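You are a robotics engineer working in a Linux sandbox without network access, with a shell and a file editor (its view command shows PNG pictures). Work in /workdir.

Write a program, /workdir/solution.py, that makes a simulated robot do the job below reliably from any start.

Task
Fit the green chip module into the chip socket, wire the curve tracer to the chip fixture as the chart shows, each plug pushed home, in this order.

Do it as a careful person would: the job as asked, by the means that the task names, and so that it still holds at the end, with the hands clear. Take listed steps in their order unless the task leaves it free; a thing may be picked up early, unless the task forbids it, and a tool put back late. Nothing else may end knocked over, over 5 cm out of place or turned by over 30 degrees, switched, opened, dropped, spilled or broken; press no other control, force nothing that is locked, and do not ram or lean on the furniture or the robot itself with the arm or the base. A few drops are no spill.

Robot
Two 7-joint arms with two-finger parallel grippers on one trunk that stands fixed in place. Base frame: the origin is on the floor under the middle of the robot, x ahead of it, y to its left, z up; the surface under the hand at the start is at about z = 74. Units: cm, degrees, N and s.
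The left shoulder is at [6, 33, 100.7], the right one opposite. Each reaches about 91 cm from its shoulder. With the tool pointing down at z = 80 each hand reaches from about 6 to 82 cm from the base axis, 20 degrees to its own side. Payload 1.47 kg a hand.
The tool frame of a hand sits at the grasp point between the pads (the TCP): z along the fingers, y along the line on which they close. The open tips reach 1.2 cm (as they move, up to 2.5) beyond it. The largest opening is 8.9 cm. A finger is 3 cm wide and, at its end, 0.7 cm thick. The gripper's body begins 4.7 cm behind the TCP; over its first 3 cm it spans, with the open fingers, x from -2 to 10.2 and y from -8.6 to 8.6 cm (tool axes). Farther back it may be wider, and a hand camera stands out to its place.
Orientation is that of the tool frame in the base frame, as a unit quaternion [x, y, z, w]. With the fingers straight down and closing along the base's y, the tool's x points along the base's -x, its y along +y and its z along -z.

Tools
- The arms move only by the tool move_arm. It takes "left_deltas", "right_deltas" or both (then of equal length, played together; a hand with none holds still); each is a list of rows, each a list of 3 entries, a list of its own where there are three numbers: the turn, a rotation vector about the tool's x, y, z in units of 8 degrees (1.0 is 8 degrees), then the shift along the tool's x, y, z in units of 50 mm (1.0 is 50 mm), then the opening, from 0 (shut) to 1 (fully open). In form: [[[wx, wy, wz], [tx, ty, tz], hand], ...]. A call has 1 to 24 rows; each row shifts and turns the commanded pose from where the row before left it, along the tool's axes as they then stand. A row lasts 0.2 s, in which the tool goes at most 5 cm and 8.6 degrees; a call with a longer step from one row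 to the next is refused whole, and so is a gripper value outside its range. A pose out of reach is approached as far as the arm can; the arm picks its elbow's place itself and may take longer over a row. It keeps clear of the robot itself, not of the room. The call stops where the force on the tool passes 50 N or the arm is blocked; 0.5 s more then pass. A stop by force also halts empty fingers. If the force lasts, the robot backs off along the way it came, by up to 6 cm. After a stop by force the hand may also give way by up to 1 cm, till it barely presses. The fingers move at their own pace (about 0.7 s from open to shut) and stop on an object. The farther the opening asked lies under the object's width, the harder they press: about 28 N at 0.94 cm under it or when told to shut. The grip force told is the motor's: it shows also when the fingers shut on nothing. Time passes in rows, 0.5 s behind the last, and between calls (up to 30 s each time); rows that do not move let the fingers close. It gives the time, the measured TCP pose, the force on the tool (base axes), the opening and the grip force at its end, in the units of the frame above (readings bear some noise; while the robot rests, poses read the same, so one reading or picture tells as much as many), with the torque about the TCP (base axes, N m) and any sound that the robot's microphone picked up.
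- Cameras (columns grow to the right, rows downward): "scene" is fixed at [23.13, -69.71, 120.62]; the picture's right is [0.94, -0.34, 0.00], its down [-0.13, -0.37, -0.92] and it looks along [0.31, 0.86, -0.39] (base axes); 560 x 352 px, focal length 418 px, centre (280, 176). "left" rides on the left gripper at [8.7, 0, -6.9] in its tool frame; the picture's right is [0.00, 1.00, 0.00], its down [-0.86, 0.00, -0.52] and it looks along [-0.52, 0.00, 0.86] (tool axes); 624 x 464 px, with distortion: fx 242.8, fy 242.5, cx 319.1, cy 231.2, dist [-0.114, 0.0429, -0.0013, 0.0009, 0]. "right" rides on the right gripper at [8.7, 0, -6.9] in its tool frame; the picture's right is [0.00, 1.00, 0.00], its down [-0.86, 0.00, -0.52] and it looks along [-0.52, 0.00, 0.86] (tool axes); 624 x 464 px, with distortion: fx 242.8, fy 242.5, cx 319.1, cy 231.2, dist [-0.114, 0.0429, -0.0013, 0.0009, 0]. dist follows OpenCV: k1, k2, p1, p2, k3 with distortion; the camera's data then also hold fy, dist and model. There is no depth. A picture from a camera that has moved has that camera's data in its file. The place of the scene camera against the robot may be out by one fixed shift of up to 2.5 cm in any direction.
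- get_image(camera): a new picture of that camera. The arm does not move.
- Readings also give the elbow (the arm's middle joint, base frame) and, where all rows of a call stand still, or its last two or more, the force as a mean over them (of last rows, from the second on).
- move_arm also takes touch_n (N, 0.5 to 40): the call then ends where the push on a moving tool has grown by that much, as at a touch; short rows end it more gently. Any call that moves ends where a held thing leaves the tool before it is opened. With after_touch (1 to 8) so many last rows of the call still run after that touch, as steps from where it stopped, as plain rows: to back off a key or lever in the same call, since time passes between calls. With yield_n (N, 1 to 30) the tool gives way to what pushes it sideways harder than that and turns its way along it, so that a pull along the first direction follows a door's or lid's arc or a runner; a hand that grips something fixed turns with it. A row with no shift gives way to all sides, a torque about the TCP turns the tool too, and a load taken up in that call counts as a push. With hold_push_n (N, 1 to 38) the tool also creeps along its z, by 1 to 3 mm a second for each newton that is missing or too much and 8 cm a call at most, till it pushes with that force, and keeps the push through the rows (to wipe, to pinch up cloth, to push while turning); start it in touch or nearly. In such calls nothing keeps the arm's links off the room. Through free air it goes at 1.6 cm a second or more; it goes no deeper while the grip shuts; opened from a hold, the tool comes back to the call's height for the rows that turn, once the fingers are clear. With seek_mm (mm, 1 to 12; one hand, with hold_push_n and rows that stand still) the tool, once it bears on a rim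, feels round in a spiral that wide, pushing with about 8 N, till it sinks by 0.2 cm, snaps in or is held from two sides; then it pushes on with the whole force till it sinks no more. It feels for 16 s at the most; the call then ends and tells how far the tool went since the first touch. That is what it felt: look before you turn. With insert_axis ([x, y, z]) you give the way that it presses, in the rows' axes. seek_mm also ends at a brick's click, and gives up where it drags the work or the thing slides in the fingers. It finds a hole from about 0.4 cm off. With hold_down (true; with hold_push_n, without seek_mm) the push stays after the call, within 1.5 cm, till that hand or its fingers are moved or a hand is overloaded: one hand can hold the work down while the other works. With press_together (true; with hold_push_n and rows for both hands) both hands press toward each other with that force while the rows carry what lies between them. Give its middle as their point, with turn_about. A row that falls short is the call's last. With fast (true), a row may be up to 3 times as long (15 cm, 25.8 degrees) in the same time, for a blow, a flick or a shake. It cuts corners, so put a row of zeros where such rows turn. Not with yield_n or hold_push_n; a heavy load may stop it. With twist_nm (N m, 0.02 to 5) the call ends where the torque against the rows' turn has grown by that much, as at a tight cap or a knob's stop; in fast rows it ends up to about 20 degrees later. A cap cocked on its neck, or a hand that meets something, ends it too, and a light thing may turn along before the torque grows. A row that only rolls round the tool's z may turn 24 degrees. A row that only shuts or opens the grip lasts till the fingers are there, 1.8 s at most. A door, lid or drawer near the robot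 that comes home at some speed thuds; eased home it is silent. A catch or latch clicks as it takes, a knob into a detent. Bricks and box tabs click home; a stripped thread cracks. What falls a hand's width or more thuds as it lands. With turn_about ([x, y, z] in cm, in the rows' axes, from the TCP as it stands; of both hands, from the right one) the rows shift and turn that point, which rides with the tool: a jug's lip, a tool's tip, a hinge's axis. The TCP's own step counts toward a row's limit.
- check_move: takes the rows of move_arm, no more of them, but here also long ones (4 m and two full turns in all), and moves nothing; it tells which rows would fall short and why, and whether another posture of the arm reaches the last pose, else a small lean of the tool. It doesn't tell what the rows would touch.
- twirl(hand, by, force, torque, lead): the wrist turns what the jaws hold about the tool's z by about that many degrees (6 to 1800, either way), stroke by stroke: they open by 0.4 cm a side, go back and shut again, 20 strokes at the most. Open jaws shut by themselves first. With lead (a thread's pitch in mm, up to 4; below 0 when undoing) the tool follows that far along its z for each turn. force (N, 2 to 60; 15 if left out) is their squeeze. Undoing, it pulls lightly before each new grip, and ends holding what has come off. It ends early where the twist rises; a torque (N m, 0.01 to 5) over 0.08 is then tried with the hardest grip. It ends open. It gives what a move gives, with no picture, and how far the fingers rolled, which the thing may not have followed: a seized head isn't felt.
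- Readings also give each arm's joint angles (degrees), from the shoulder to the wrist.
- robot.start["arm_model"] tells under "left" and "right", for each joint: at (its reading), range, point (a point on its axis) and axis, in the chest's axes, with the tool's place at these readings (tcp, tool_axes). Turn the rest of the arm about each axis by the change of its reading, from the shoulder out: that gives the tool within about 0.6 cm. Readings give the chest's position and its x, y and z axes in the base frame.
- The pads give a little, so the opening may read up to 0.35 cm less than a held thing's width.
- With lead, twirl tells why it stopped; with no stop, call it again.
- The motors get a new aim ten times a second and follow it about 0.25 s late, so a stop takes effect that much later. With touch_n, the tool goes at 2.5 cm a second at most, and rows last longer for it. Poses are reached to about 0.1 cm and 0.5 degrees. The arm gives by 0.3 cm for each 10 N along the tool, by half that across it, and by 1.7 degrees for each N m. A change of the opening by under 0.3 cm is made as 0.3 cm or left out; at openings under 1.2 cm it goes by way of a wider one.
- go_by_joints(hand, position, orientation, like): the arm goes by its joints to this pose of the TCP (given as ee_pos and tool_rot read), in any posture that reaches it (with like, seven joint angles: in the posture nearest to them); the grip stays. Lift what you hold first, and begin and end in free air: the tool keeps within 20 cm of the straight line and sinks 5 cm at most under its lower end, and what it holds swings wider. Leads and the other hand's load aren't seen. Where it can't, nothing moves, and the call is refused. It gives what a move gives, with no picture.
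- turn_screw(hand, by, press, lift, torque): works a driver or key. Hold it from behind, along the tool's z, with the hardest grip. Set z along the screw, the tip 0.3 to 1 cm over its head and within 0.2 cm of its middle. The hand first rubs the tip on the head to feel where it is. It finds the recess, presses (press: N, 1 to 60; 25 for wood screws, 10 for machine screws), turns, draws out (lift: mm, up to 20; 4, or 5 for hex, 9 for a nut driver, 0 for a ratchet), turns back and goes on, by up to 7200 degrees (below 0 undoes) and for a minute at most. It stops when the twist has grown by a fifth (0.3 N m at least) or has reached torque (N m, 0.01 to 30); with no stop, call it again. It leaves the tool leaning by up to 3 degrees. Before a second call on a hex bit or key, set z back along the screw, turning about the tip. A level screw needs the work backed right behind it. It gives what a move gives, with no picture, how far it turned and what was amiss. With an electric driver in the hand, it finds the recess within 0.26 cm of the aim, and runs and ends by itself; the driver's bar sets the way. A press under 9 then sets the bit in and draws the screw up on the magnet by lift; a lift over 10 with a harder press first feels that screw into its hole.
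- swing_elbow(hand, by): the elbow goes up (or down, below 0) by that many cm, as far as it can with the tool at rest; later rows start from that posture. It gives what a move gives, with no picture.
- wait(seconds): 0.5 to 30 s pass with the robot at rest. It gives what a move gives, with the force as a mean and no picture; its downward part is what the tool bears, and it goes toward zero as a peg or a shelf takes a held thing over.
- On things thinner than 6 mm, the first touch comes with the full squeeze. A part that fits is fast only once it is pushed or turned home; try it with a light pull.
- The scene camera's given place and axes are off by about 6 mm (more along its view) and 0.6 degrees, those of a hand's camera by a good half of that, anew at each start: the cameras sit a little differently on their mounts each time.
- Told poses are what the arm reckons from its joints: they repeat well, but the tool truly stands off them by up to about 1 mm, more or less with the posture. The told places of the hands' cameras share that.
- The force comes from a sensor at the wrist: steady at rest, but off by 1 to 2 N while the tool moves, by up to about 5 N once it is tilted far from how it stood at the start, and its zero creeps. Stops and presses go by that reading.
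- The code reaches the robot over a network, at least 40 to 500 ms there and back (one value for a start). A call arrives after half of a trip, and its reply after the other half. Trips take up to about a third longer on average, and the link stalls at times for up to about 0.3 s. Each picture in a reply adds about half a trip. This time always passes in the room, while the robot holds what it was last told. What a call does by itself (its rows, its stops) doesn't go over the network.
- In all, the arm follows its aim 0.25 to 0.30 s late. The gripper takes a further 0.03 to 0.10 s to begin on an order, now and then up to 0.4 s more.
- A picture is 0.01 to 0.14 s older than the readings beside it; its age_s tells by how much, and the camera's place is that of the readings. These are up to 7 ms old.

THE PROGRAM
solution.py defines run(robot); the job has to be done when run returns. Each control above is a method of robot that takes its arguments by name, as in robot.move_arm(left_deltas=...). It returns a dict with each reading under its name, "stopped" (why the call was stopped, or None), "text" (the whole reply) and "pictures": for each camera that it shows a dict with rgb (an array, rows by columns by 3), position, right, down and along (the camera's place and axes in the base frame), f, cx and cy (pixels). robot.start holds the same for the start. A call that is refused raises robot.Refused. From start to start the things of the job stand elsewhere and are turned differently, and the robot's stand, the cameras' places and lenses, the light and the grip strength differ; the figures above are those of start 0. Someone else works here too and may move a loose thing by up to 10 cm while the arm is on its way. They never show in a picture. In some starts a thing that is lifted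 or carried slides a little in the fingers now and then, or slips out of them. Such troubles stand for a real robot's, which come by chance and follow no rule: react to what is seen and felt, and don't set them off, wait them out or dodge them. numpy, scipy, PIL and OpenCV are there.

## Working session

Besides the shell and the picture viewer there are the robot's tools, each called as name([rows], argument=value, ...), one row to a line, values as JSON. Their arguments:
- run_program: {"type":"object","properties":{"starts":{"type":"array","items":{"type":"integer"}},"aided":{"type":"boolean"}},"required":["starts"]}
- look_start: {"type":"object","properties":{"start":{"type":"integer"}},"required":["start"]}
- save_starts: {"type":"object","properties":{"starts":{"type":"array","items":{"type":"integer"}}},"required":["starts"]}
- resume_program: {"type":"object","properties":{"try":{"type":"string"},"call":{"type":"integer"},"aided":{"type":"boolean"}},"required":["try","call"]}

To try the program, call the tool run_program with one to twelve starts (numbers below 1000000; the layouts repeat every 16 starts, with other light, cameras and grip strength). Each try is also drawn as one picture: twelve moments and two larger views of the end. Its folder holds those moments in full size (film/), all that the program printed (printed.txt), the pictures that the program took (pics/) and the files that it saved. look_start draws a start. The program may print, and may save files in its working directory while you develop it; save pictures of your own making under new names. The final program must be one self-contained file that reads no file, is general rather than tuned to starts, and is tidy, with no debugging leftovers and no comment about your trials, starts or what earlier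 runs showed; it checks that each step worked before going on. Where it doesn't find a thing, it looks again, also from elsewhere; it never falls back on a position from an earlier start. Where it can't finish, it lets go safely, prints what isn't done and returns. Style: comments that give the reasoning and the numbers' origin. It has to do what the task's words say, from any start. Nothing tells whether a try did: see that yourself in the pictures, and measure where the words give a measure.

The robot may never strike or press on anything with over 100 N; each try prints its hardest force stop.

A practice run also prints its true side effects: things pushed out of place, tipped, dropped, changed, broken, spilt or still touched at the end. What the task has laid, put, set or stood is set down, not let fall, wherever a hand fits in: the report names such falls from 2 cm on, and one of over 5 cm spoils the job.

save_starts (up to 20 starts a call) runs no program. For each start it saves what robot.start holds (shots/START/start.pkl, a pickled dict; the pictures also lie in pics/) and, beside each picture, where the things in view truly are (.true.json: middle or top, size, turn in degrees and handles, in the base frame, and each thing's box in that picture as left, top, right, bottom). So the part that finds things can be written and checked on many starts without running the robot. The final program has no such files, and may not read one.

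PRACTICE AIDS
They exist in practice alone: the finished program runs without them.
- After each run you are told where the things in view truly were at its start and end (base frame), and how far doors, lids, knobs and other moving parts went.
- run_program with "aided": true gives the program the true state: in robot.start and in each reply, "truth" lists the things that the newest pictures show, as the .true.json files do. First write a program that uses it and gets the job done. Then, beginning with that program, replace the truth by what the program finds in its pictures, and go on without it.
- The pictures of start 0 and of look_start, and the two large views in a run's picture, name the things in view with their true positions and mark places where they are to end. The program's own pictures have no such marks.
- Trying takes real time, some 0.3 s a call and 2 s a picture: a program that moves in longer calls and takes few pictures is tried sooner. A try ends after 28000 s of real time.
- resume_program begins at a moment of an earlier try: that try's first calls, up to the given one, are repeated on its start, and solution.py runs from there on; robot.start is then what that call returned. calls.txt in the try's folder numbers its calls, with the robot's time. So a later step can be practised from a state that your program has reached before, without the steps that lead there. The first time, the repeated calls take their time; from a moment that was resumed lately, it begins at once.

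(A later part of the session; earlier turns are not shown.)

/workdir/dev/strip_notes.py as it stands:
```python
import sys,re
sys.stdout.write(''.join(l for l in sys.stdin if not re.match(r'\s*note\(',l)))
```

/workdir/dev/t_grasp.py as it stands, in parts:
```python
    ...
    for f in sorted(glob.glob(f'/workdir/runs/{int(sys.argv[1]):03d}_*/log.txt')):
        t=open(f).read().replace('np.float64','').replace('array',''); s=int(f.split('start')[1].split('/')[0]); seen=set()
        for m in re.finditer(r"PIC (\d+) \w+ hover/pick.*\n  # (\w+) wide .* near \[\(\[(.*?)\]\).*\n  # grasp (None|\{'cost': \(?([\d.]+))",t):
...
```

View /workdir/v/p.png

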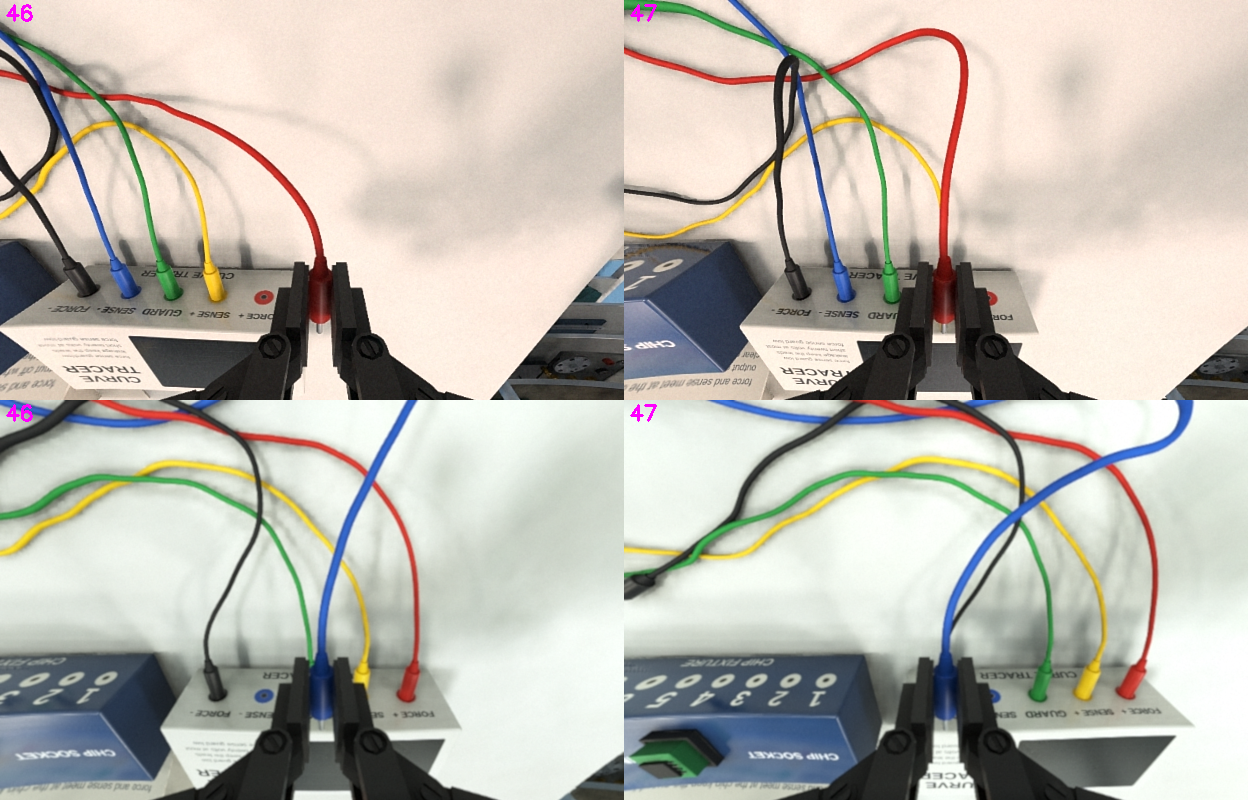

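```bash
cd /workdir; cat > sm <<'EOF'
#!/bin/bash
# sm run start... : digest
r=$1; shift
for s in "$@"; do echo == $s; grep -h "# touch\|# home\|# seek\|sliding\|held down\|# next\|# carried\|# sighted\|# lay\|# rake\|# tipped\|# drawn\|push again\|find again\|PRINT\|chip pressed\|chip on\|$X_X" runs/${r}_start$s/log.txt >/dev/null
grep -h -E "# (touch|home|seek|sliding|held down|next|carried|sighted|lay|rake|tipped|drawn|push again|find again|chip pressed|chip on${X:+|$X})|PRINT" runs/${r}_start$s/log.txt | sed -E 's/np.float64//g; s/(# next [a-z]+).*/\1/; s/  +/ /g; s/\[ /[/g; s/ \]/]/g; s/([0-9]\.[0-9][0-9])[0-9]+/\1/g; s/ beyond.*//; s/(touch at [-0-9.]+).*/\1/; s/(home .*\]) \[.*/\1/' | tr '\n' ';' | sed 's/; # /;/g; s/;next/\nnext/g; s/;carried/\n   carried/g; s/;PRINT/\nPRINT/g' | cut -c1-${W:-330}; echo; done
EOF
chmod +x sm; ./sm 014 72 74 | grep -v "sighted False"; grep -n "held down" -B14 -A12 runs/014_start72/log.txt | sed -E "s/(left|right) joints allow.*//; s/np.float64//g" | cut -c1-170 | sed -n 28,56p
```

```text
== 72
PRINT Chart: red to jack 2, yellow to jack 3, green to jack 8, blue to jack 6, black to jack 5;chip pressed 1.65 [0.5 0.2 23.1]
next black;lay black [-15.03 3.52 0.]
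   carried True [-0.2 0.1 -0.1] 1.25;sighted True [-0. -0.01 -0.01];touch at 0.43;home True depth 1.57 [-8.7 0.4 0.3]
next yellow
   carried True [-0.7 0. -0.6] 1.25;sighted True [0.03 0.07 0.08];touch at 0.46;home True depth 1.70 [-16.9 -0.7 -0.6]
next blue
   carried True [0.2 0. -0.1] 1.25;sighted True [-0.03 -0.06 0.];touch at 0.54;home True depth 1.61 [-13. -0.9 -1.4]
next green;lay green [-15.21 11.52 0.]
   carried True [-0.7 0. -0.3] 1.25;sighted True [-0.03 0.12 0.];touch at 0.50;home True depth 1.59 [-8.8 0.1 -1.7]
next red
   carried True [-0.1 -0.1 0.] 1.25;sighted True [0.01 0.01 -0.];touch at 0.51;home True depth 1.61 [-10. -0.6 1.]
next red;lay red [-21.15 -0.18 0.]
   carried True [0.6 0. -0.2] 1.25;sighted True [0.21 0.02 -0.1];touch at 0.43;sliding 1.82 [-15. 4.2 -2.8];held down [8.07 12.48 8.03] [98.04 -51.53 -0.99] [-2.6 1.1 27.7];home True depth 2.64 [-30.3 1.1 -1.2]
next yellow;lay blue [-20.19 -2.82 0.]
next yellow;lay yellow [-8.99 -5.94 0.]
   carried True [-0.1 -0.1 -0.4] 1.25;sighted True [0.14 0.03 -0.87];touch at 0.57;home True depth 1.70 [-13. -0.3 1.2]
next green;lay green [-7.72 -9.39 0.];lay green [-13.78 -10.95 0.]
   carried True [-0.4 0.6 -0.5] 1.25;sighted True [-0.13 0.05 0.03];touch at 0.62;sliding 1.79 [-8.9 0.7 -1.];held down [8.13 -1.56 8.03] [96.3 -52.02 -1.62] [-0.6 -0.2 27.1];home True depth 2.41 [-18.1 1.2 -0.8]
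next blue
   carried True [0.2 0.1 0.2] 1.25;sighted True [0.35 0.02 1.35];touch at 0.39;seek to 0.82 [0. 0.04 -0.23];sliding 1.99 [-6.6 -1.5 -1.6];held down [8.05 5.04 8.04] [97.35 -51.77 -1.39] [0.3 -0.4 26.6];home False depth 2.90 [-24.3 -1.2 -1.4];lay blue [-21.46 -1.99 0.];lay blue [-18.96 -8.3 0.]
   carried True [-0.1 -0.1 0.1] 1.25;sighted True [1.48 -0.53 5.71];touch at 0.51;sliding 1.95 [-12.4 -2.2 -0.6];held down [8.05 5.1 8.05] [103.28 -51.66 -1.52] [-0.7 0.7 26.3];home True depth 2.99 [-23.7 -2.9 -1.3]
next black
   carried True [0.1 -0.2 0.] 1.25;sighted True [0.03 0.04 0.21];touch at -0.06;home True depth 1.56 [-15.3 -2.3 -0.9]
PRINT Done.;

== 74
PRINT Chart: red to jack 2, yellow to jack 3, green to jack 8, blue to jack 6, black to jack 5;chip pressed 1.74 [-0.9 -1.2 21.8]
next black;lay black [-13.31 -12.66 0.]
   carried True [-0.2 0. 0.1] 1.24;sighted True [0.05 0.02 0.06];touch at 0.34;home True depth 1.25 [-8.4 0.1 0.]
next blue
   carried True [-0.1 -0.1 -0.3] 1.24;sighted True [-0.01 -0.03 0.];touch at 0.35;home True depth 1.51 [-13.8 0.3 1.9]
next green
   carried True [0.1 0. -0.2] 1.24;sighted True [0.06 -0. 0.03];touch at 0.23;home True depth 1.31 [-16.2 -0.6 -2.4]
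next yellow
   carried True [0. 0.3 0.1] 1.24;sighted True [0.07 -0.03 -0.];touch at 0.37;home True depth 1.45 [-16. 0.1 1.]
next red
PRINT Trouble: the red plug would not go into the curve tracer
next red;lay red [-9.55 7.27 0.]
   carried True [0.5 -0.3 0.4] 1.24;sighted True [-0.02 0. -0.05];touch at 0.47;home True depth 1.50 [-7.6 -0.2 -0.3]
next yellow;lay yellow [-7.52 -0.23 0.];lay yellow [-12.35 -5.53 0.];lay yellow [-8.58 -6.09 0.];lay yellow [-14.23 -6.41 0.];lay yellow [-8.14 -6.85 0.];lay yellow [-14.1 -7.12 0.];lay yellow [-8.45 -7.27 0.]
PRINT Trouble: the yellow plug would not go into the chip fixture
next green;lay yellow [-19.88 1.08 0.]
next green;lay green [-11.71 -7.23 0.];lay green [-16.26 -8.17 0.];lay green [-16.27 -8.5 0.];lay green [-16.5 -8.51 0.]
   carried True [0.2 3.8 -0.5] 1.24;sighted True [-0.03 0.02 -0.02];touch at 0.37;sliding 2.00 [-12.8 -1.3 -1.8];held down [8.03 -1.48 7.99] [102.55 -51.4 -1.17] [-1.6 1.1 27.5];home True depth 2.85 [-22.3 -1.1 -1.5]
next blue
   carried True [0. 0.1 -0.7] 1.24;sighted True [0.7 0.08 3.04];touch at 0.45;sliding 1.90 [-10.3 -2. -1.5];held down [8.01 5.03 7.98] [105.35 -51.26 -1.02] [-0.5 -0.2 27.6];home True depth 2.89 [-23.2 -3.7 -0.6]
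next black
   carried True [0.7 0. 0.] 1.24;sighted True [0.04 0.03 0.14];touch at 0.49;home True depth 1.48 [-9.7 -1.6 0.2]
PRINT Not done: the red lead into the curve tracer; the yellow lead into the chip fixture;

--
532-404 [578/1287] L ask/do/travel/held_down/__enter__ 1  [54.21, 26.47, 99.54] F [-0.4, -0.2, 0.0] w 0.0 j [111, -37, -84, -144]  
533-405 [581/1291] L ask/do/unwind/held_down/__enter__/push_home/co 0  [54.19, 26.5, 99.46] F [0.0, 0.1, -0.1] w 0.0 j [23, 2, -15, -173]  
534-406 check every row is in reach
535-407 [587/1299] L ask/do/held_down/__enter__/push_home 24  [67.96, -4.17, 92.71] F [0.5, -0.8, 0.8] w 0.0 j [27, 40, -9, -101]  
536-408 [588/1302] L ask/do/held_down/__enter__/push_home 4  [71.42, -11.84, 86.31] F [0.5, -1.0, 0.8] w 0.0 j [30, 60, -8, -95]  
537-409 [590/1305] L ask/do/held_down/__enter__ 7 {'touch_n': 4} [71.4, -11.75, 84.76] F [1.7, -1.5, 3.9] w 0.0 j [29, 61, -7, -96]  
538-410 [591/1306] L ask/do/press/held_down 2  [71.45, -11.76, 84.75] F [-3.8, 2.1, 10.7] w 0.0 j [29, 61, -7, -96]  
539-411 [592/1308] L ask/do/press/held_down 2  [71.43, -11.74, 84.75] F [-3.4, 1.8, 16.2] w 0.0 j [29, 61, -6, -98]  
540-412 [593/1309] L ask/do/press/held_down 2  [71.42, -11.73, 84.75] F [-3.3, 1.8, 19.5] w 0.0 j [29, 61, -6, -98]  
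541-413 [594/1311] L ask/do/press/held_down 2  [71.4, -11.72, 84.74] F [0.2, -0.1, 20.9] w 0.0 j [29, 61, -6, -99]  
542-414 [595/1312] L ask/do/press/held_down 1  [71.4, -11.71, 84.74] F [-1.5, 1.0, 23.9] w 0.0 j [29, 61, -6, -99]  
543-415 [596/1313] L ask/do/press/held_down 1  [71.39, -11.7, 84.74] F [-0.6, -0.7, 25.3] w 0.0 j [29, 61, -5, -100]  
544-416 [597/1314] L ask/do/press/held_down 1  [71.39, -11.7, 84.74] F [-1.5, 0.8, 27.5] w 0.0 j [29, 60, -5, -100]  
545-417 [598/1315] L ask/do/press/held_down 1  [71.38, -11.7, 84.74] F [-0.1, -1.2, 27.9] w 0.0 j [28, 60, -5, -100]  
546:  # held down [ 8.13 -1.56  8.03] [ 96.3  -52.02  -1.62] [-0.6 -0.2 27.1]
547-418 [599/1317] R ask/do/feel_along/push_on 2  [61.06, -22.16, 80.29] F [-15.3, -1.2, 1.9] w 1.25 j [-28, 41, 47, -143]  
548-419 [600/1319] R ask/do/feel_along/push_on 2  [61.12, -22.17, 80.31] F [-19.6, -0.2, 2.0] w 1.25 j [-28, 41, 47, -143]  
549-420 [601/1322] R ask/do/feel_along/push_on 2  [61.42, -22.22, 80.31] F [-19.9, 0.2, 1.2] w 1.25 j [-28, 42, 46, -143]  
550-421 [602/1326] R ask/do/feel_along/push_on 2  [61.67, -22.28, 80.32] F [-17.9, 1.1, -1.5] w 1.25 j [-28, 42, 46, -144]  heard: snap
551-  # home True depth 2.41 [-18.1   1.2  -0.8] [0.01 0.18 0.06]
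552-422 [603/1328] R ask/do/finish/push_home 1  [61.66, -22.28, 80.31] F [-5.9, 2.7, -6.2] w 1.25 j [-28, 42, 46, -144]  
553-423 [604/1330] R ask/do/grip/finish/push_home 1  [61.65, -22.28, 80.32] F [0.4, -0.3, -0.4] w 2.21 j [-28, 41, 46, -144]  
554-424 [610/1335] L ask/do/held_down/__exit__/push_home 24  [54.19, 26.43, 98.27] F [1.0, -0.2, 0.2] w 0.0 j [18, 14, -14, -154]  
555-425 [611/1336] L ask/do/held_down/__exit__/push_home 4  [54.18, 26.41, 98.31] F [-0.4, -0.7, 0.2] w 0.0 j [20, 4, -12, -172]  
556-426 [614/1338] L ask/do/unwind/held_down/__exit__/push_home/con 0  [54.19, 26.51, 99.51] F [-0.2, -0.2, -0.1] w 0.0 j [111, -37, -84, -144]  
557-427 [615/1341] R ask/do/travel/inspect/connect 4  [58.94, -26.11, 89.49] F [0.1, 0.2, -0.4] w 2.21 j [-42, 26, 56, -152]  
558-428 PIC 76 right ask/inspect/connect
--
```

```bash
cd /workdir; grep -n "# yellow wide\|# green wide" -B1 -A1 runs/014_start74/log.txt | sed -E "s/np.float64//g; s/array//g" | grep -v "^--" | cut -c1-190 | tail -45 | awk 'NR%3!=2'
```

```text
176-139 PIC 32 left ask/hover/pick_plug/connect
178-  # grasp {'cost': (0.0), 'position': ([50.29, 36.21, 76.65]), 'angles': ((86.0), 0, 0), 'opening': 2.2, 'widths': (1.0, 1.35), 'square': True, 'along': 0.6, 'twist': 0.0}
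215-168 PIC 38 left ask/hover/pick_plug/connect
217-  # grasp {'cost': (0.0), 'position': ([55.62, 47.21, 76.65]), 'angles': ((111.0), 0, 0), 'opening': 2.2, 'widths': (1.0, 1.35), 'square': True, 'along': 0.6, 'twist': 0.0}
494-372 PIC 87 right ask/hover/pick_plug/connect
496-  # grasp {'cost': (1.3586907386779785), 'position': ([52.08, -2.7 , 76.83]), 'angles': ((300.0), 0, 0), 'opening': 2.2, 'widths': (1.0, 1.35), 'square': False, 'along': 0.6, 'twist': 0.
511-385 PIC 89 right ask/hover/pick_plug/connect
513-  # grasp {'cost': (1.404341459274292), 'position': ([56.94, -2.32, 76.83]), 'angles': ((293.5), 0, 0), 'opening': 2.2, 'widths': (1.0, 1.35), 'square': False, 'along': 0.6, 'twist': 0.0
528-398 PIC 91 right ask/hover/pick_plug/connect
530-  # grasp {'cost': (1.2332093715667725), 'position': ([52.3 , -7.49, 76.83]), 'angles': ((261.5), 0, 0), 'opening': 2.2, 'widths': (1.0, 1.35), 'square': False, 'along': 0.6, 'twist': 0.
545-411 PIC 93 right ask/hover/pick_plug/connect
547-  # grasp {'cost': (1.3949201107025146), 'position': ([56.4 , -8.04, 76.83]), 'angles': ((276.0), 0, 0), 'opening': 2.2, 'widths': (1.0, 1.35), 'square': False, 'along': 0.6, 'twist': 0.
562-424 PIC 95 right ask/hover/pick_plug/connect
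564-  # grasp {'cost': (1.3030765056610107), 'position': ([50.49, -8.15, 76.83]), 'angles': ((253.5), 0, 0), 'opening': 2.2, 'widths': (1.0, 1.35), 'square': False, 'along': 0.6, 'twist': 0.
579-437 PIC 97 right ask/hover/pick_plug/connect
581-  # grasp {'cost': (1.402379035949707), 'position': ([56.57, -8.73, 76.83]), 'angles': ((274.5), 0, 0), 'opening': 2.2, 'widths': (1.0, 1.35), 'square': False, 'along': 0.6, 'twist': 0.0
596-450 PIC 99 right ask/hover/pick_plug/connect
598-  # grasp {'cost': (1.2925647497177124), 'position': ([50.21, -8.69, 76.83]), 'angles': ((249.0), 0, 0), 'opening': 2.2, 'widths': (1.0, 1.35), 'square': False, 'along': 0.6, 'twist': 0.
615-463 PIC 101 right ask/hover/pick_plug
617-  # grasp {'cost': (1.433434247970581), 'position': ([56.44, -9.21, 76.83]), 'angles': ((273.5), 0, 0), 'opening': 2.2, 'widths': (1.0, 1.35), 'square': False, 'along': 0.6, 'twist': 0.0
635-478 PIC 104 right ask/hover/pick_plug/connect
637-  # grasp {'cost': (1.2819643020629883), 'position': ([ 46.83, -11.17,  76.83]), 'angles': ((264.5), 0, 0), 'opening': 2.2, 'widths': (1.0, 1.35), 'square': False, 'along': 0.6, 'twist':
652-491 PIC 106 right ask/hover/pick_plug/connect
654-  # grasp {'cost': (1.3036465644836426), 'position': ([53.26, -9.96, 76.83]), 'angles': ((283.0), 0, 0), 'opening': 2.2, 'widths': (1.0, 1.35), 'square': False, 'along': 0.6, 'twist': 0.
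669-504 PIC 108 right ask/hover/pick_plug/connect
671-  # grasp {'cost': (1.2370938062667847), 'position': ([ 53.19, -10.17,  76.83]), 'angles': ((288.0), 0, 0), 'opening': 2.2, 'widths': (1.0, 1.35), 'square': False, 'along': 0.6, 'twist':
686-517 PIC 110 right ask/hover/pick_plug/connect
688-  # grasp {'cost': (0.0), 'position': ([ 52.9 , -10.31,  76.65]), 'angles': ((291.5), 0, 0), 'opening': 2.2, 'widths': (1.0, 1.35), 'square': True, 'along': 0.6, 'twist': 0.0}
703-530 PIC 112 right ask/hover/pick_plug/connect
705-  # grasp {'cost': (0.0), 'position': ([ 55.38, -10.12,  76.65]), 'angles': ((299.5), 0, 0), 'opening': 2.2, 'widths': (1.0, 1.35), 'square': True, 'along': 0.6, 'twist': 0.0}
```

```bash
cd /workdir; C=3 ./pv 14 74 86 87 88 89 90 91 94 103 107; W=170 ./lg 014 74 492 512 | sed 's/ask\/do\///'
```

```text
370 check every row is in reach
371 [677/1368] R travel/hover/pick_plug 9  [52.45, -3.02, 87.05] F [0.1, 0.0, 0.7] w 2.2 j [16, 23, 19, -81]  
372 PIC 87 right ask/hover/pick_plug/connect
  # yellow wide [ 52.32  -3.07 300.  ] near [([ 52.38,  -3.22, 300.  ])]
  # grasp {'cost': (1.3586907386779785), 'position': ([52.08, -2.7 , 76.83]), 'angles': ((300.0), 0, 0), 'opening': 2.2, 'widths': (1.0, 1.35), 'square': False, 'along': 
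373 [678/1370] R travel/take/pick_plug 3  [51.99, -2.72, 79.27] F [0.2, -0.3, 0.4] w 2.2 j [17, 30, 18, -79]  
374 [679/1371] R take/pick_plug 1  [52.18, -2.65, 78.49] F [0.3, -0.1, 0.6] w 2.2 j [18, 31, 17, -78]  
375 [681/1375] R take/pick_plug 5 {'touch_n': 4} [52.02, -2.72, 76.88] F [0.1, -0.2, 2.5] w 2.2 j [18, 32, 17, -78]  
  # take [52.08 -2.7  76.83] ((300.0), 0, 0) short 0.08
376 [682/1379] R grip/take/pick_plug 1  [51.98, -2.75, 76.86] F [-0.5, -0.9, 3.8] w 1.24 j [18, 32, 17, -78]  
  # lay yellow [-7.52 -0.23  0.  ] beyond -3.75
377 [686/1397] R set_down/lay_plug/connect 6 {'touch_n': 6.0} [56.78, -2.22, 80.25] F [0.3, -0.1, 0.6] w 1.24 j [22, 35, 12, -53]  
378 [687/1400] R set_down/lay_plug 1  [56.77, -2.19, 78.13] F [0.4, -0.4, 0.5] w 1.24 j [22, 37, 11, -53]  
379 [689/1407] R set_down/lay_plug 4 {'touch_n': 3} [56.87, -2.17, 76.88] F [0.3, -0.4, 1.1] w 1.24 j [23, 39, 9, -54] STOP 
380 [690/1411] R grip/set_down/lay_plug 1  [56.88, -2.17, 76.89] F [0.8, -0.3, 1.0] w 2.2 j [23, 39, 9, -54]  
381 [694/1416] R travel/lookout/search 16  [53.59, -10.66, 99.43] F [0.4, 0.1, 0.5] w 2.2 j [3, 10, 24, -152]  
382 PIC 88 right ask/lookout/search/seek_plug/connect
383 check every row is in reach
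384 [698/1419] R travel/hover/pick_plug 10  [57.17, -2.67, 86.93] F [0.3, -0.3, 0.7] w 2.2 j [18, 30, 15, -79]  
385 PIC 89 right ask/hover/pick_plug/connect
  # yellow wide [ 57.17  -2.6  295.  ] near [([ 57.18,  -2.87, 293.5 ])]
```

View /workdir/v/p.png

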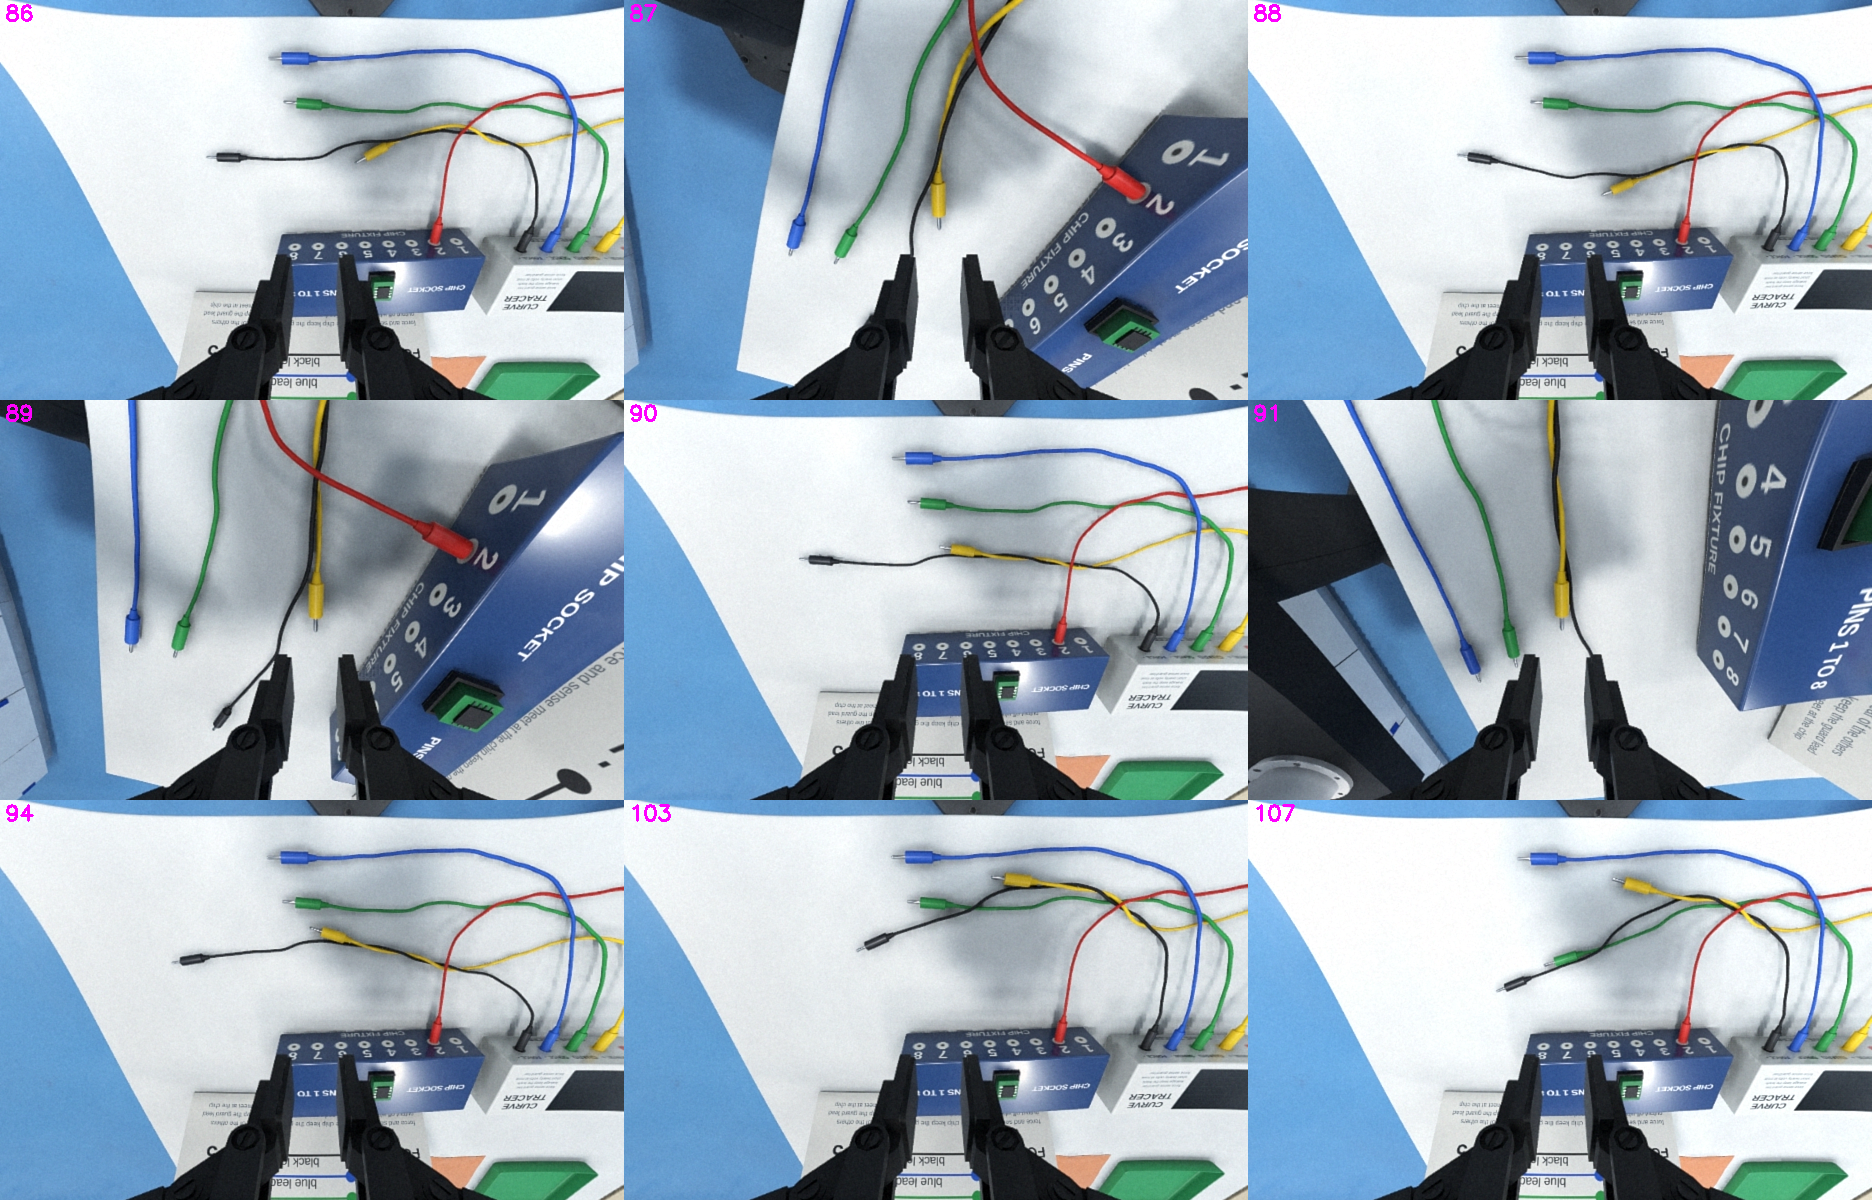

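```bash
cd /workdir; X="grasp None|take" W=600 ./sm 014 67 78 | sed -E 's/;take \[[^]]*\] \([^s]*short/;take/g' | cut -c1-420; grep -n "PIC" runs/014_start67/log.txt | sed -n 14,22p | cut -c1-70; grep -n "PIC" runs/014_start78/log.txt | sed -n 14,22p | cut -c1-70
```

```text
== 67
PRINT Chart: red to jack 2, yellow to jack 3, green to jack 8, blue to jack 6, black to jack 5;take 0.07;chip pressed 1.83 [-0.6 -0.3 21.4];take 0.11;held down [9.28 10.96 7.98] [97.86 -51.43 -1.17] [-1.5 0.8 22.1];tipped [10.51 11.07 7.96] [-12.8 5.6 24.6];drawn [0.8 0.8 0.] [-7.49 -25.52 5.67];held down [9.17 11.06 7.97] [98.14 -51.01 -0.88] [0.1 0.1 21.6];tipped [10.39 11.22 7.96] [-14.1 6.9 25.7];drawn [0.6 0.4 0
next green;grasp None;rake [57.15 -1.28 74.6] gap 1.48 0.6 (88.08, 0, -35)
next green;grasp None;rake [57.24 -1.29 74.6] gap 1.39 0.6 (88.08, 0, -35)
next green;grasp None;rake [57.18 -1.28 74.6] gap 1.46 0.6 (88.08, 0, -35)
next green;grasp None;rake [57.19 -1.28 74.6] gap 1.45 0.6 (88.08, 0, -35)
next green;take 0.06
   carried True [-0.3 -0.1 -1.] 1.24;sighted True [-0. -0. -0.];touch at 0.30;seek to 0.83 [-0. -0.06 0.02];home True depth 1.34 [-16.4 -0.2 -0.7]
next yellow;grasp None;rake [57.21 -1.31 74.6] gap 1.43 0.6 (88.08, 0, -35);grasp None;rake [57.21 -1.28 74.6] gap 1.43 0.6 (88.08, 0, -35);grasp None;rake [57.22 -1.3 74.6] gap 1.42 0.6 (88.08, 0, -35);grasp None;rake [57.22 -1.25 74.6] gap 1.42 0.6 (88.08, 0, -35);grasp None;rake [57.22 -1.26 74.6] gap 1.42 0.6 (88.08, 0, -35);grasp None;rake [57.2 -1.32 74.6] gap 1.44 0.6 (88.08, 0, -35);grasp None;rake [57.22 -1.
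PRINT Trouble: the yellow plug would not go into the curve tracer
next black;grasp None;rake [57.18 -1.29 74.6] gap 1.45 0.6 (88.08, 0, -35)
next black;grasp None;rake [57.23 -1.23 74.6] gap 1.41 0.6 (88.08, 0, -35)
next black;grasp None;rake [57.22 -1.26 74.6] gap 1.42 0.6 (88.08, 0, -35)
next black;grasp None;rake [57.24 -1.26 74.6] gap 1.40 0.6 (88.08, 0, -35)
next black;take 0.07
   carried True [-0.1 0.4 -0.] 1.24;sighted True [0.02 -0.02 0.04];touch at 0.34;home True depth 1.31 [-14.4 0. 0.5]
next blue;grasp None;rake [57.2 -1.26 74.6] gap 1.44 0.6 (88.08, 0, -35)
next blue;grasp None;rake [57.19 -1.26 74.6] gap 1.45 0.6 (88.08, 0, -35)
next blue;grasp None;rake [57.22 -1.3 74.6] gap 1.42 0.6 (88.08, 0, -35)
next blue;grasp None;rake [57.19 -1.26 74.6] gap 1.45 0.6 (88.08, 0, -35)
next blue;take 0.04
   carried True [-0.2 -0.3 -0.2] 1.24;sighted True [0.02 0.06 -0.];touch at 0.50;home True depth 1.49 [-9.5 0. -0.9]
next red;grasp None;rake [57.21 -1.25 74.6] gap 1.43 0.6 (88.08, 0, -35)
next red;grasp None;rake [57.22 -1.25 74.6] gap 1.41 0.6 (88.08, 0, -35)
next red;grasp None;rake [57.22 -1.25 74.6] gap 1.42 0.6 (88.08, 0, -35)
next red;grasp None;rake [57.26 -1.26 74.6] gap 1.38 0.6 (88.08, 0, -35)
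next red;take 0.07
   carried True [0.1 0.3 -0.3] 1.24;sighted True [-0.07 0.02 0.];touch at 0.42;home True depth 1.47 [-8.4 -0.2 -0.5]
next red;take 0.11;lay red [-13.07 -3.23 0.];take 0.07
   carried True [0. 0. 0.] 1.24;sighted True [0.02 0.02 -0.06];touch at 0.42;sliding 1.76 [-13.2 -0.7 0.5];held down [8.1 12.46 7.97] [98.07 -51.46 -1.61] [-1.2 0.9 27.];home True depth 1.94 [-9.3 0.5 -1.5]
next yellow;take 0.18;lay black [-19.31 -21.55 0.]
next yellow;take 0.02
   carried True [-0.1 -0.7 -0.6] 1.2;sighted True [0.01 -0.07 -0.2];touch at 0.15;sliding 1.78 [-15. 0.1 2.2];held down [7.99 12.44 7.96] [96.48 -51.57 -1.29] [-0.8 0. 27.3];home True depth 2.49 [-26.3 -0.5 1.2]
next green;take 0.08;lay green [-8.44 -16.84 0.];take 0.06
   carried True [-0.6 1.3 -0.2] 1.2;sighted True [0.39 -0.03 -1.8];touch at 0.46;home True depth 1.69 [-11.3 1.2 -0.9]
next blue;take 0.08
   carried True [-0.3 0.4 0.6] 1.2;sighted True [-0.03 -0.04 -0.08];touch at 0.49;sliding 1.79 [-10.4 -0.7 -0.8];held down [8.1 5.1 7.99] [95.97 -51.86 -1.34] [-0.5 0.6 27.1];home True depth 1.98 [-11.9 0.9 0.5]
next black;take 0.04
   carried True [0.5 0.1 0.1] 1.24;sighted True [0.04 0.01 0.11];touch at 0.42;home True depth 1.48 [-11.8 0.4 -0.8]
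PRINT Not done: the yellow lead into the curve tracer;

== 78
PRINT Chart: red to jack 2, yellow to jack 3, green to jack 8, blue to jack 6, black to jack 5;take 0.08;chip pressed 1.82 [-1.1 -1. 21.7];take 0.04;held down [9.3 11.11 7.92] [101.68 -50.89 -0.56] [-0.9 0.7 21.8];tipped [10.41 11.1 7.91] [-14.5 5. 26.7];drawn [2.5 3.8 -3.7] [0.59 -18.3 4.53];held down [9.27 11. 7.93] [101.52 -50.94 -0.99] [-2.5 1.2 22.9];tipped [10.47 11.05 7.91] [-13.7 4.7 24.8];drawn [1.8 3.6 -3.6
next green;grasp None;rake [57.28 37.56 74.6] gap 3.05 0.6 (-269.87, 0, -35)
next green;take 0.06;lay yellow [-9.23 8.02 0.]
next green;take 0.06;lay yellow [-9.35 8.14 0.]
next green;take 0.07;lay yellow [-9.29 8.11 0.]
next green;take 0.06;lay green [-8.58 -4.37 0.];take 0.08
   carried True [0.7 -1.8 -1.4] 1.25;sighted True [-0.01 0. 0.01];touch at 0.25;home True depth 1.28 [-24.7 0.9 2.]
next yellow;take 0.04;lay yellow [-10.69 6.66 0.];take 0.10;lay yellow [-10.63 6.87 0.];take 0.07;lay yellow [-10.56 6.94 0.];take 0.03;lay yellow [-10.43 6.92 0.];take 0.08;lay yellow [-10.36 6.85 0.];take 0.04;lay yellow [-10.26 6.98 0.];take 0.07;lay yellow [-10.07 7.08 0.]
PRINT Trouble: the yellow plug would not go into the curve tracer
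next black;take 0.08;lay yellow [-8.97 9.21 0.]
next black;take 0.04;lay yellow [-8.85 9.41 0.]
next black;take 0.07;lay yellow [-8.74 9.53 0.]
next black;take 0.11;lay yellow [-8.57 9.61 0.]
next black;take 0.06;lay black [-8.62 13.84 0.];take 0.06
   carried True [0.1 0.9 -0.3] 1.25;sighted True [0.02 0.01 0.03];touch at 0.19;home True depth 1.24 [-16.5 -1.5 -0.9]
next blue;take 0.12;lay yellow [-8.32 16.9 0.]
next blue;take 0.09;lay yellow [-8.35 16.01 0.]
next blue;take 0.12;lay yellow [-8.2 15.94 0.]
next blue;take 0.11;lay yellow [-8.05 16.13 0.]
next blue;take 0.07
   carried True [0. -0.4 -0.3] 1.25;sighted True [-0.02 -0.01 0.];touch at 0.35;home True depth 1.42 [-15.6 0.8 1.3]
next red;take 0.06;lay yellow [-9.19 14.98 0.]
next red;take 0.06;lay yellow [-9.01 15.05 0.]
next red;take 0.06;lay yellow [-7.77 15.05 0.]
next red;take 0.04;lay yellow [-7.63 15. 0.]
next red;take 0.04;lay red [-23.24 3.9 0.];take 0.08
   carried True [-0.1 -0.3 -0.4] 1.22;sighted True [-0.06 0.03 0.];touch at -0.01;home True depth 1.15 [-11.8 -0.9 0.4]
next red;take 0.03
   carried True [-0.5 0.3 -0.4] 1.22;sighted True [0.16 0.07 -0.02];touch at 0.20;seek to 0.82 [0. -0.06 0.04];sliding 1.67 [-17.9 -1.9 1.4];held down [8.03 12.48 7.94] [102.62 -50.82 -0.84] [-1.7 0.2 27.8];home False depth 3.28 [-32. -2.6 -1.1];push again 1 3.65;home True depth 1.65 [-8.9 0.1 0.1]
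next yellow;take 0.08;lay black [-18.67 -15.96 0.]
next yellow;take 0.03
   carried False [1.6 2.7 -2.6] 1.25;lay yellow [-2.74 -21.64 0.];take 0.05
   carried False [1. 1.9 -2.3] 1.22;lay yellow [-2.87 -27.59 0.];take 0.07;held down [9.16 11.03 7.93] [96.84 -51.14 -0.77] [-0.7 0.2 22.4];tipped [10.35 11.15 7.92] [-13.8 5.5 25.8];drawn [0. 0.1 -0.4] [-5.03 -19.04 4.64];held down [9.11 11.06 7.93] [96.99 -50.99 -0.71] [-0.7 0.5 22.];tipped [10.35 11.24 7.9] [-13. 5.1 25.];drawn [-0.1 0.3 -0.2] [-5.51 -19.31 4.75];take 0.05
   carried False [3.1 1.7 -1.5] 1.22;lay yellow [-8.63 -20.79 0.];take 0.06
   carried False [2.9 2.1 -2.] 1.25;lay yellow [-10.55 -21.26 0.];take 0.08;held down [9.2 10.91 7.93] [94.59 -50.92 -0.96] [-1.3 0.4 22.7];tipped [10.4 11.06 7.9] [-14.1 6. 26.2];drawn [0.9 0.9 -0.5] [-9.9 -21.23 5.49];held down [9.19 10.98 7.92] [94.77 -51.17 -0.77] [-0.9 -0.5 21.9];tipped [10.43 11.14 7.88] [-14.1 6.6 26.7];drawn [1.3 1. -0.6] [-10.18 -21.53 5.58];take 0.08
   carried False [2.9 2. -1.9] 1.25;lay yellow [-14.01 -23.51 0.];take 0.13
   carried False [3.4 2.4 -2.1] 1.25;lay yellow [-6.97 -26.84 0.];take 0.10;held down [9.21 11.03 7.93] [94.52 -50.91 -0.81] [-1.2 -0.2 21.9];tipped [10.46 11.2 7.91] [-13.9 5.5 25.1];drawn [0.1 0.7 -0.2] [-12.07 -24.88 6.04];held down [9.22 11.03 7.91] [95.06 -51.02 -0.64] [-1. -0.1 22.7];tipped [10.37 11.17 7.88] [-14.2 6.1 26.4];drawn [-0.4 0.2 -0.2] [-12.85 -25.37 6.21];take 0.06
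   carried False [2.7 1.9 -2.5] 1.22;lay yellow [-10.59 -24.39 0.]
PRINT Trouble: the yellow plug would not go into the chip fixture
next green;take 4.54;take 2.30;take 3.94;take 2.46;take 3.41;take 2.16;take 7.32
PRINT Trouble: the green plug would not go into the chip fixture
next blue;take 3.93
next blue;take 0.12
   carried True [-0.4 0.6 -0.8] 1.25;sighted True [-0.35 0.11 0.03];touch at -0.95;seek to -0.75 [0.01 0.08 0.];home False depth -0.75 [14.2 3.5 -7.];push again 5 5.15;home True depth 1.24 [-14. 0.8 -0.3]
next black;take 0.03;lay green [-9.33 -16.38 0.]
next black;take 0.13
   carried True [0.2 0.2 -0.5] 1.22;sighted True [-0.3 -0.47 -1.39];touch at 0.33;home True depth 1.62 [-12.8 0.5 -0.3]
PRINT Not done: the yellow lead into the curve tracer; the yellow lead into the chip fixture; the green lead into the chip fixture;

61:52 PIC 14 right ask/lookout/free_leads
63:54 PIC 15 right ask/lookout/search/seek_plug/free_lead/free_le
66:57 PIC 16 right ask/hover/pick_plug/free_lead/free_leads
126:108 PIC 17 right ask/lookout/free_lead/free_leads
127:109 PIC 18 left ask/lookout/survey
132:113 PIC 19 left ask/hover/pick_plug
142:120 PIC 20 left ask/lookout/survey
146:123 PIC 21 left ask/hover/pick_plug
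156:130 PIC 22 left ask/lookout/survey
62:53 PIC 14 right ask/lookout/free_leads
64:55 PIC 15 right ask/lookout/search/seek_plug/free_lead/free_le
67:58 PIC 16 right ask/hover/pick_plug/free_lead/free_leads
123:105 PIC 17 right ask/lookout/free_lead/free_leads
124:106 PIC 18 left ask/lookout/survey
128:109 PIC 19 left ask/hover/pick_plug
138:116 PIC 20 left ask/lookout/survey
142:119 PIC 21 left ask/hover/pick_plug
156:129 PIC 22 left ask/lookout/survey
```

```bash
cd /workdir; ls; wc -l src/*; cat build.sh; cat src/10_geometry.py
```

```text
__pycache__
build.sh
dev
lg
mont.py
pics
pv
runs
shots
sm
solution.py
src
start0
v
  127 src/10_geometry.py
  215 src/20_boxes.py
  263 src/30_things.py
  178 src/40_hand.py
   75 src/45_insertion.py
  757 src/50_job.py
 1615 total
#!/bin/bash
# build.sh [dev [experiment.py]]  -> solution.py
cd /workdir
if [ "$1" = dev ]; then cat src/[0-9]*.py dev/hook.py $2 > solution.py; else cat src/[0-9]*.py | python3 dev/strip_notes.py > solution.py; fi
python3 -m py_compile solution.py && wc -l solution.py
from contextlib import contextmanager
from itertools import product

import cv2
import numpy as np
from scipy.optimize import least_squares, linear_sum_assignment
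from scipy.spatial.transform import Rotation

# ---------------------------------------------------------------- geometry
UP = np.array([0.0, 0.0, 1.0])
DOWN = np.diag([-1.0, 1.0, -1.0])  # tool axes: fingers down, closing along y
TABLE = 74.0


def turn(axis, degrees):
    return Rotation.from_euler(axis, degrees, degrees=True).as_matrix()


def tool(yaw, pitch=0.0, roll=0.0):
    """Tool axes for a heading. The heading is where the tool's -x points, as does a held pin.

    Pitch swings the fingers toward the heading, roll swings them to its left.
    """
    return turn("z", yaw) @ turn("x", roll) @ turn("y", -pitch) @ DOWN


def heading(yaw):
    return turn("z", yaw)[:, 0]


def bearing(vector):
    return float(np.degrees(np.arctan2(vector[1], vector[0])))


def wrap(degrees, low=-180.0):
    return (degrees - low) % 360.0 + low


def at_height(point, z):
    return np.array([point[0], point[1], z], float)


def disc(diameter):
    size = int(round(diameter)) | 1
    return cv2.getStructuringElement(cv2.MORPH_ELLIPSE, (size, size))


def peak(score):
    """Column and row of a map's maximum, refined by a parabola, and its value."""
    row, col = np.unravel_index(np.argmax(score), score.shape)

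    def refine(line, i):
        if not 0 < i < len(line) - 1:
            return float(i)
        a, b, c = line[i - 1:i + 2]
        return i + 0.5 * (a - c) / min(a - 2 * b + c, -1e-9)

    return refine(score[row], col), refine(score[:, col], row), float(score[row, col])


class View:
    """A hand camera's picture with its pose. `mount` (shift, turn) corrects the told pose."""

    def __init__(self, picture, mount):
        self.rgb, self.mount = picture["rgb"], mount
        self.told_origin = np.array(picture["position"], float)
        self.told_axes = np.array([picture[k] for k in ("right", "down", "along")], float).T
        self.focal = np.array([picture["f"], picture.get("fy", picture["f"])])
        self.centre = np.array([picture["cx"], picture["cy"]])
        self.dist = np.array(picture.get("dist", [0.0] * 5), float)
        self.clear = np.ones(self.rgb.shape[:2], np.float32)  # 0 where the gripper is in the way
        # The table is white and fills most of a picture, so it gives the white balance.
        pixels = self.rgb[:260:3, ::3].reshape(-1, 3).astype(np.float32)
        pale = pixels[pixels.min(1) >= np.percentile(pixels.min(1), 70)]
        self.image = self.rgb.astype(np.float32) / np.median(pale, axis=0)

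    @property
    def origin(self):
        return self.told_origin + self.told_axes @ self.mount[:3]

    @property
    def axes(self):
        return self.told_axes @ Rotation.from_rotvec(self.mount[3:]).as_matrix()

    def project(self, points):
        local = (np.asarray(points) - self.origin) @ self.axes
        depth = np.maximum(local[..., 2], 1e-3)
        x, y = np.clip(local[..., 0] / depth, -3, 3), np.clip(local[..., 1] / depth, -3, 3)
        k1, k2, p1, p2, k3 = self.dist
        r2 = x * x + y * y
        radial = 1 + r2 * (k1 + r2 * (k2 + r2 * k3))
        bent = [x * radial + 2 * p1 * x * y + p2 * (r2 + 2 * x * x),
                y * radial + 2 * p2 * x * y + p1 * (r2 + 2 * y * y)]
        return np.stack(bent, -1) * self.focal + self.centre

    def sample(self, points, image=None):
        """Colours (or values of `image`) at a 2D array of points; 0 outside the picture."""
        pixels = self.project(points).astype(np.float32)
        return cv2.remap(self.image if image is None else image, pixels, None, cv2.INTER_LINEAR)

    def sees(self, points):
        return self.sample(points, self.clear) > 0.99


class Patch:
    """A grid of points on a plane, for looking at that plane head-on in centimetres."""

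    def __init__(self, middle, across, down, width, height, step):
        self.across, self.down, self.step = np.asarray(across, float), np.asarray(down, float), step
        self.half = np.array([round(width / 2 / step), round(height / 2 / step)])
        self.middle = np.asarray(middle, float)
        self.u, self.v = np.meshgrid(*[np.arange(-n, n + 1) * step for n in self.half])
        self.points = self.middle + self.u[..., None] * self.across + self.v[..., None] * self.down

    def point(self, col, row):
        u, v = (np.array([col, row]) - self.half) * self.step
        return self.middle + u * self.across + v * self.down

    def cell(self, points):
        offset = np.asarray(points) - self.middle
        return np.stack([offset @ self.across, offset @ self.down], -1) / self.step + self.half


def level_patch(middle, width, height, step, yaw=0.0):
    return Patch(middle, heading(yaw), heading(yaw + 90), width, height, step)
```

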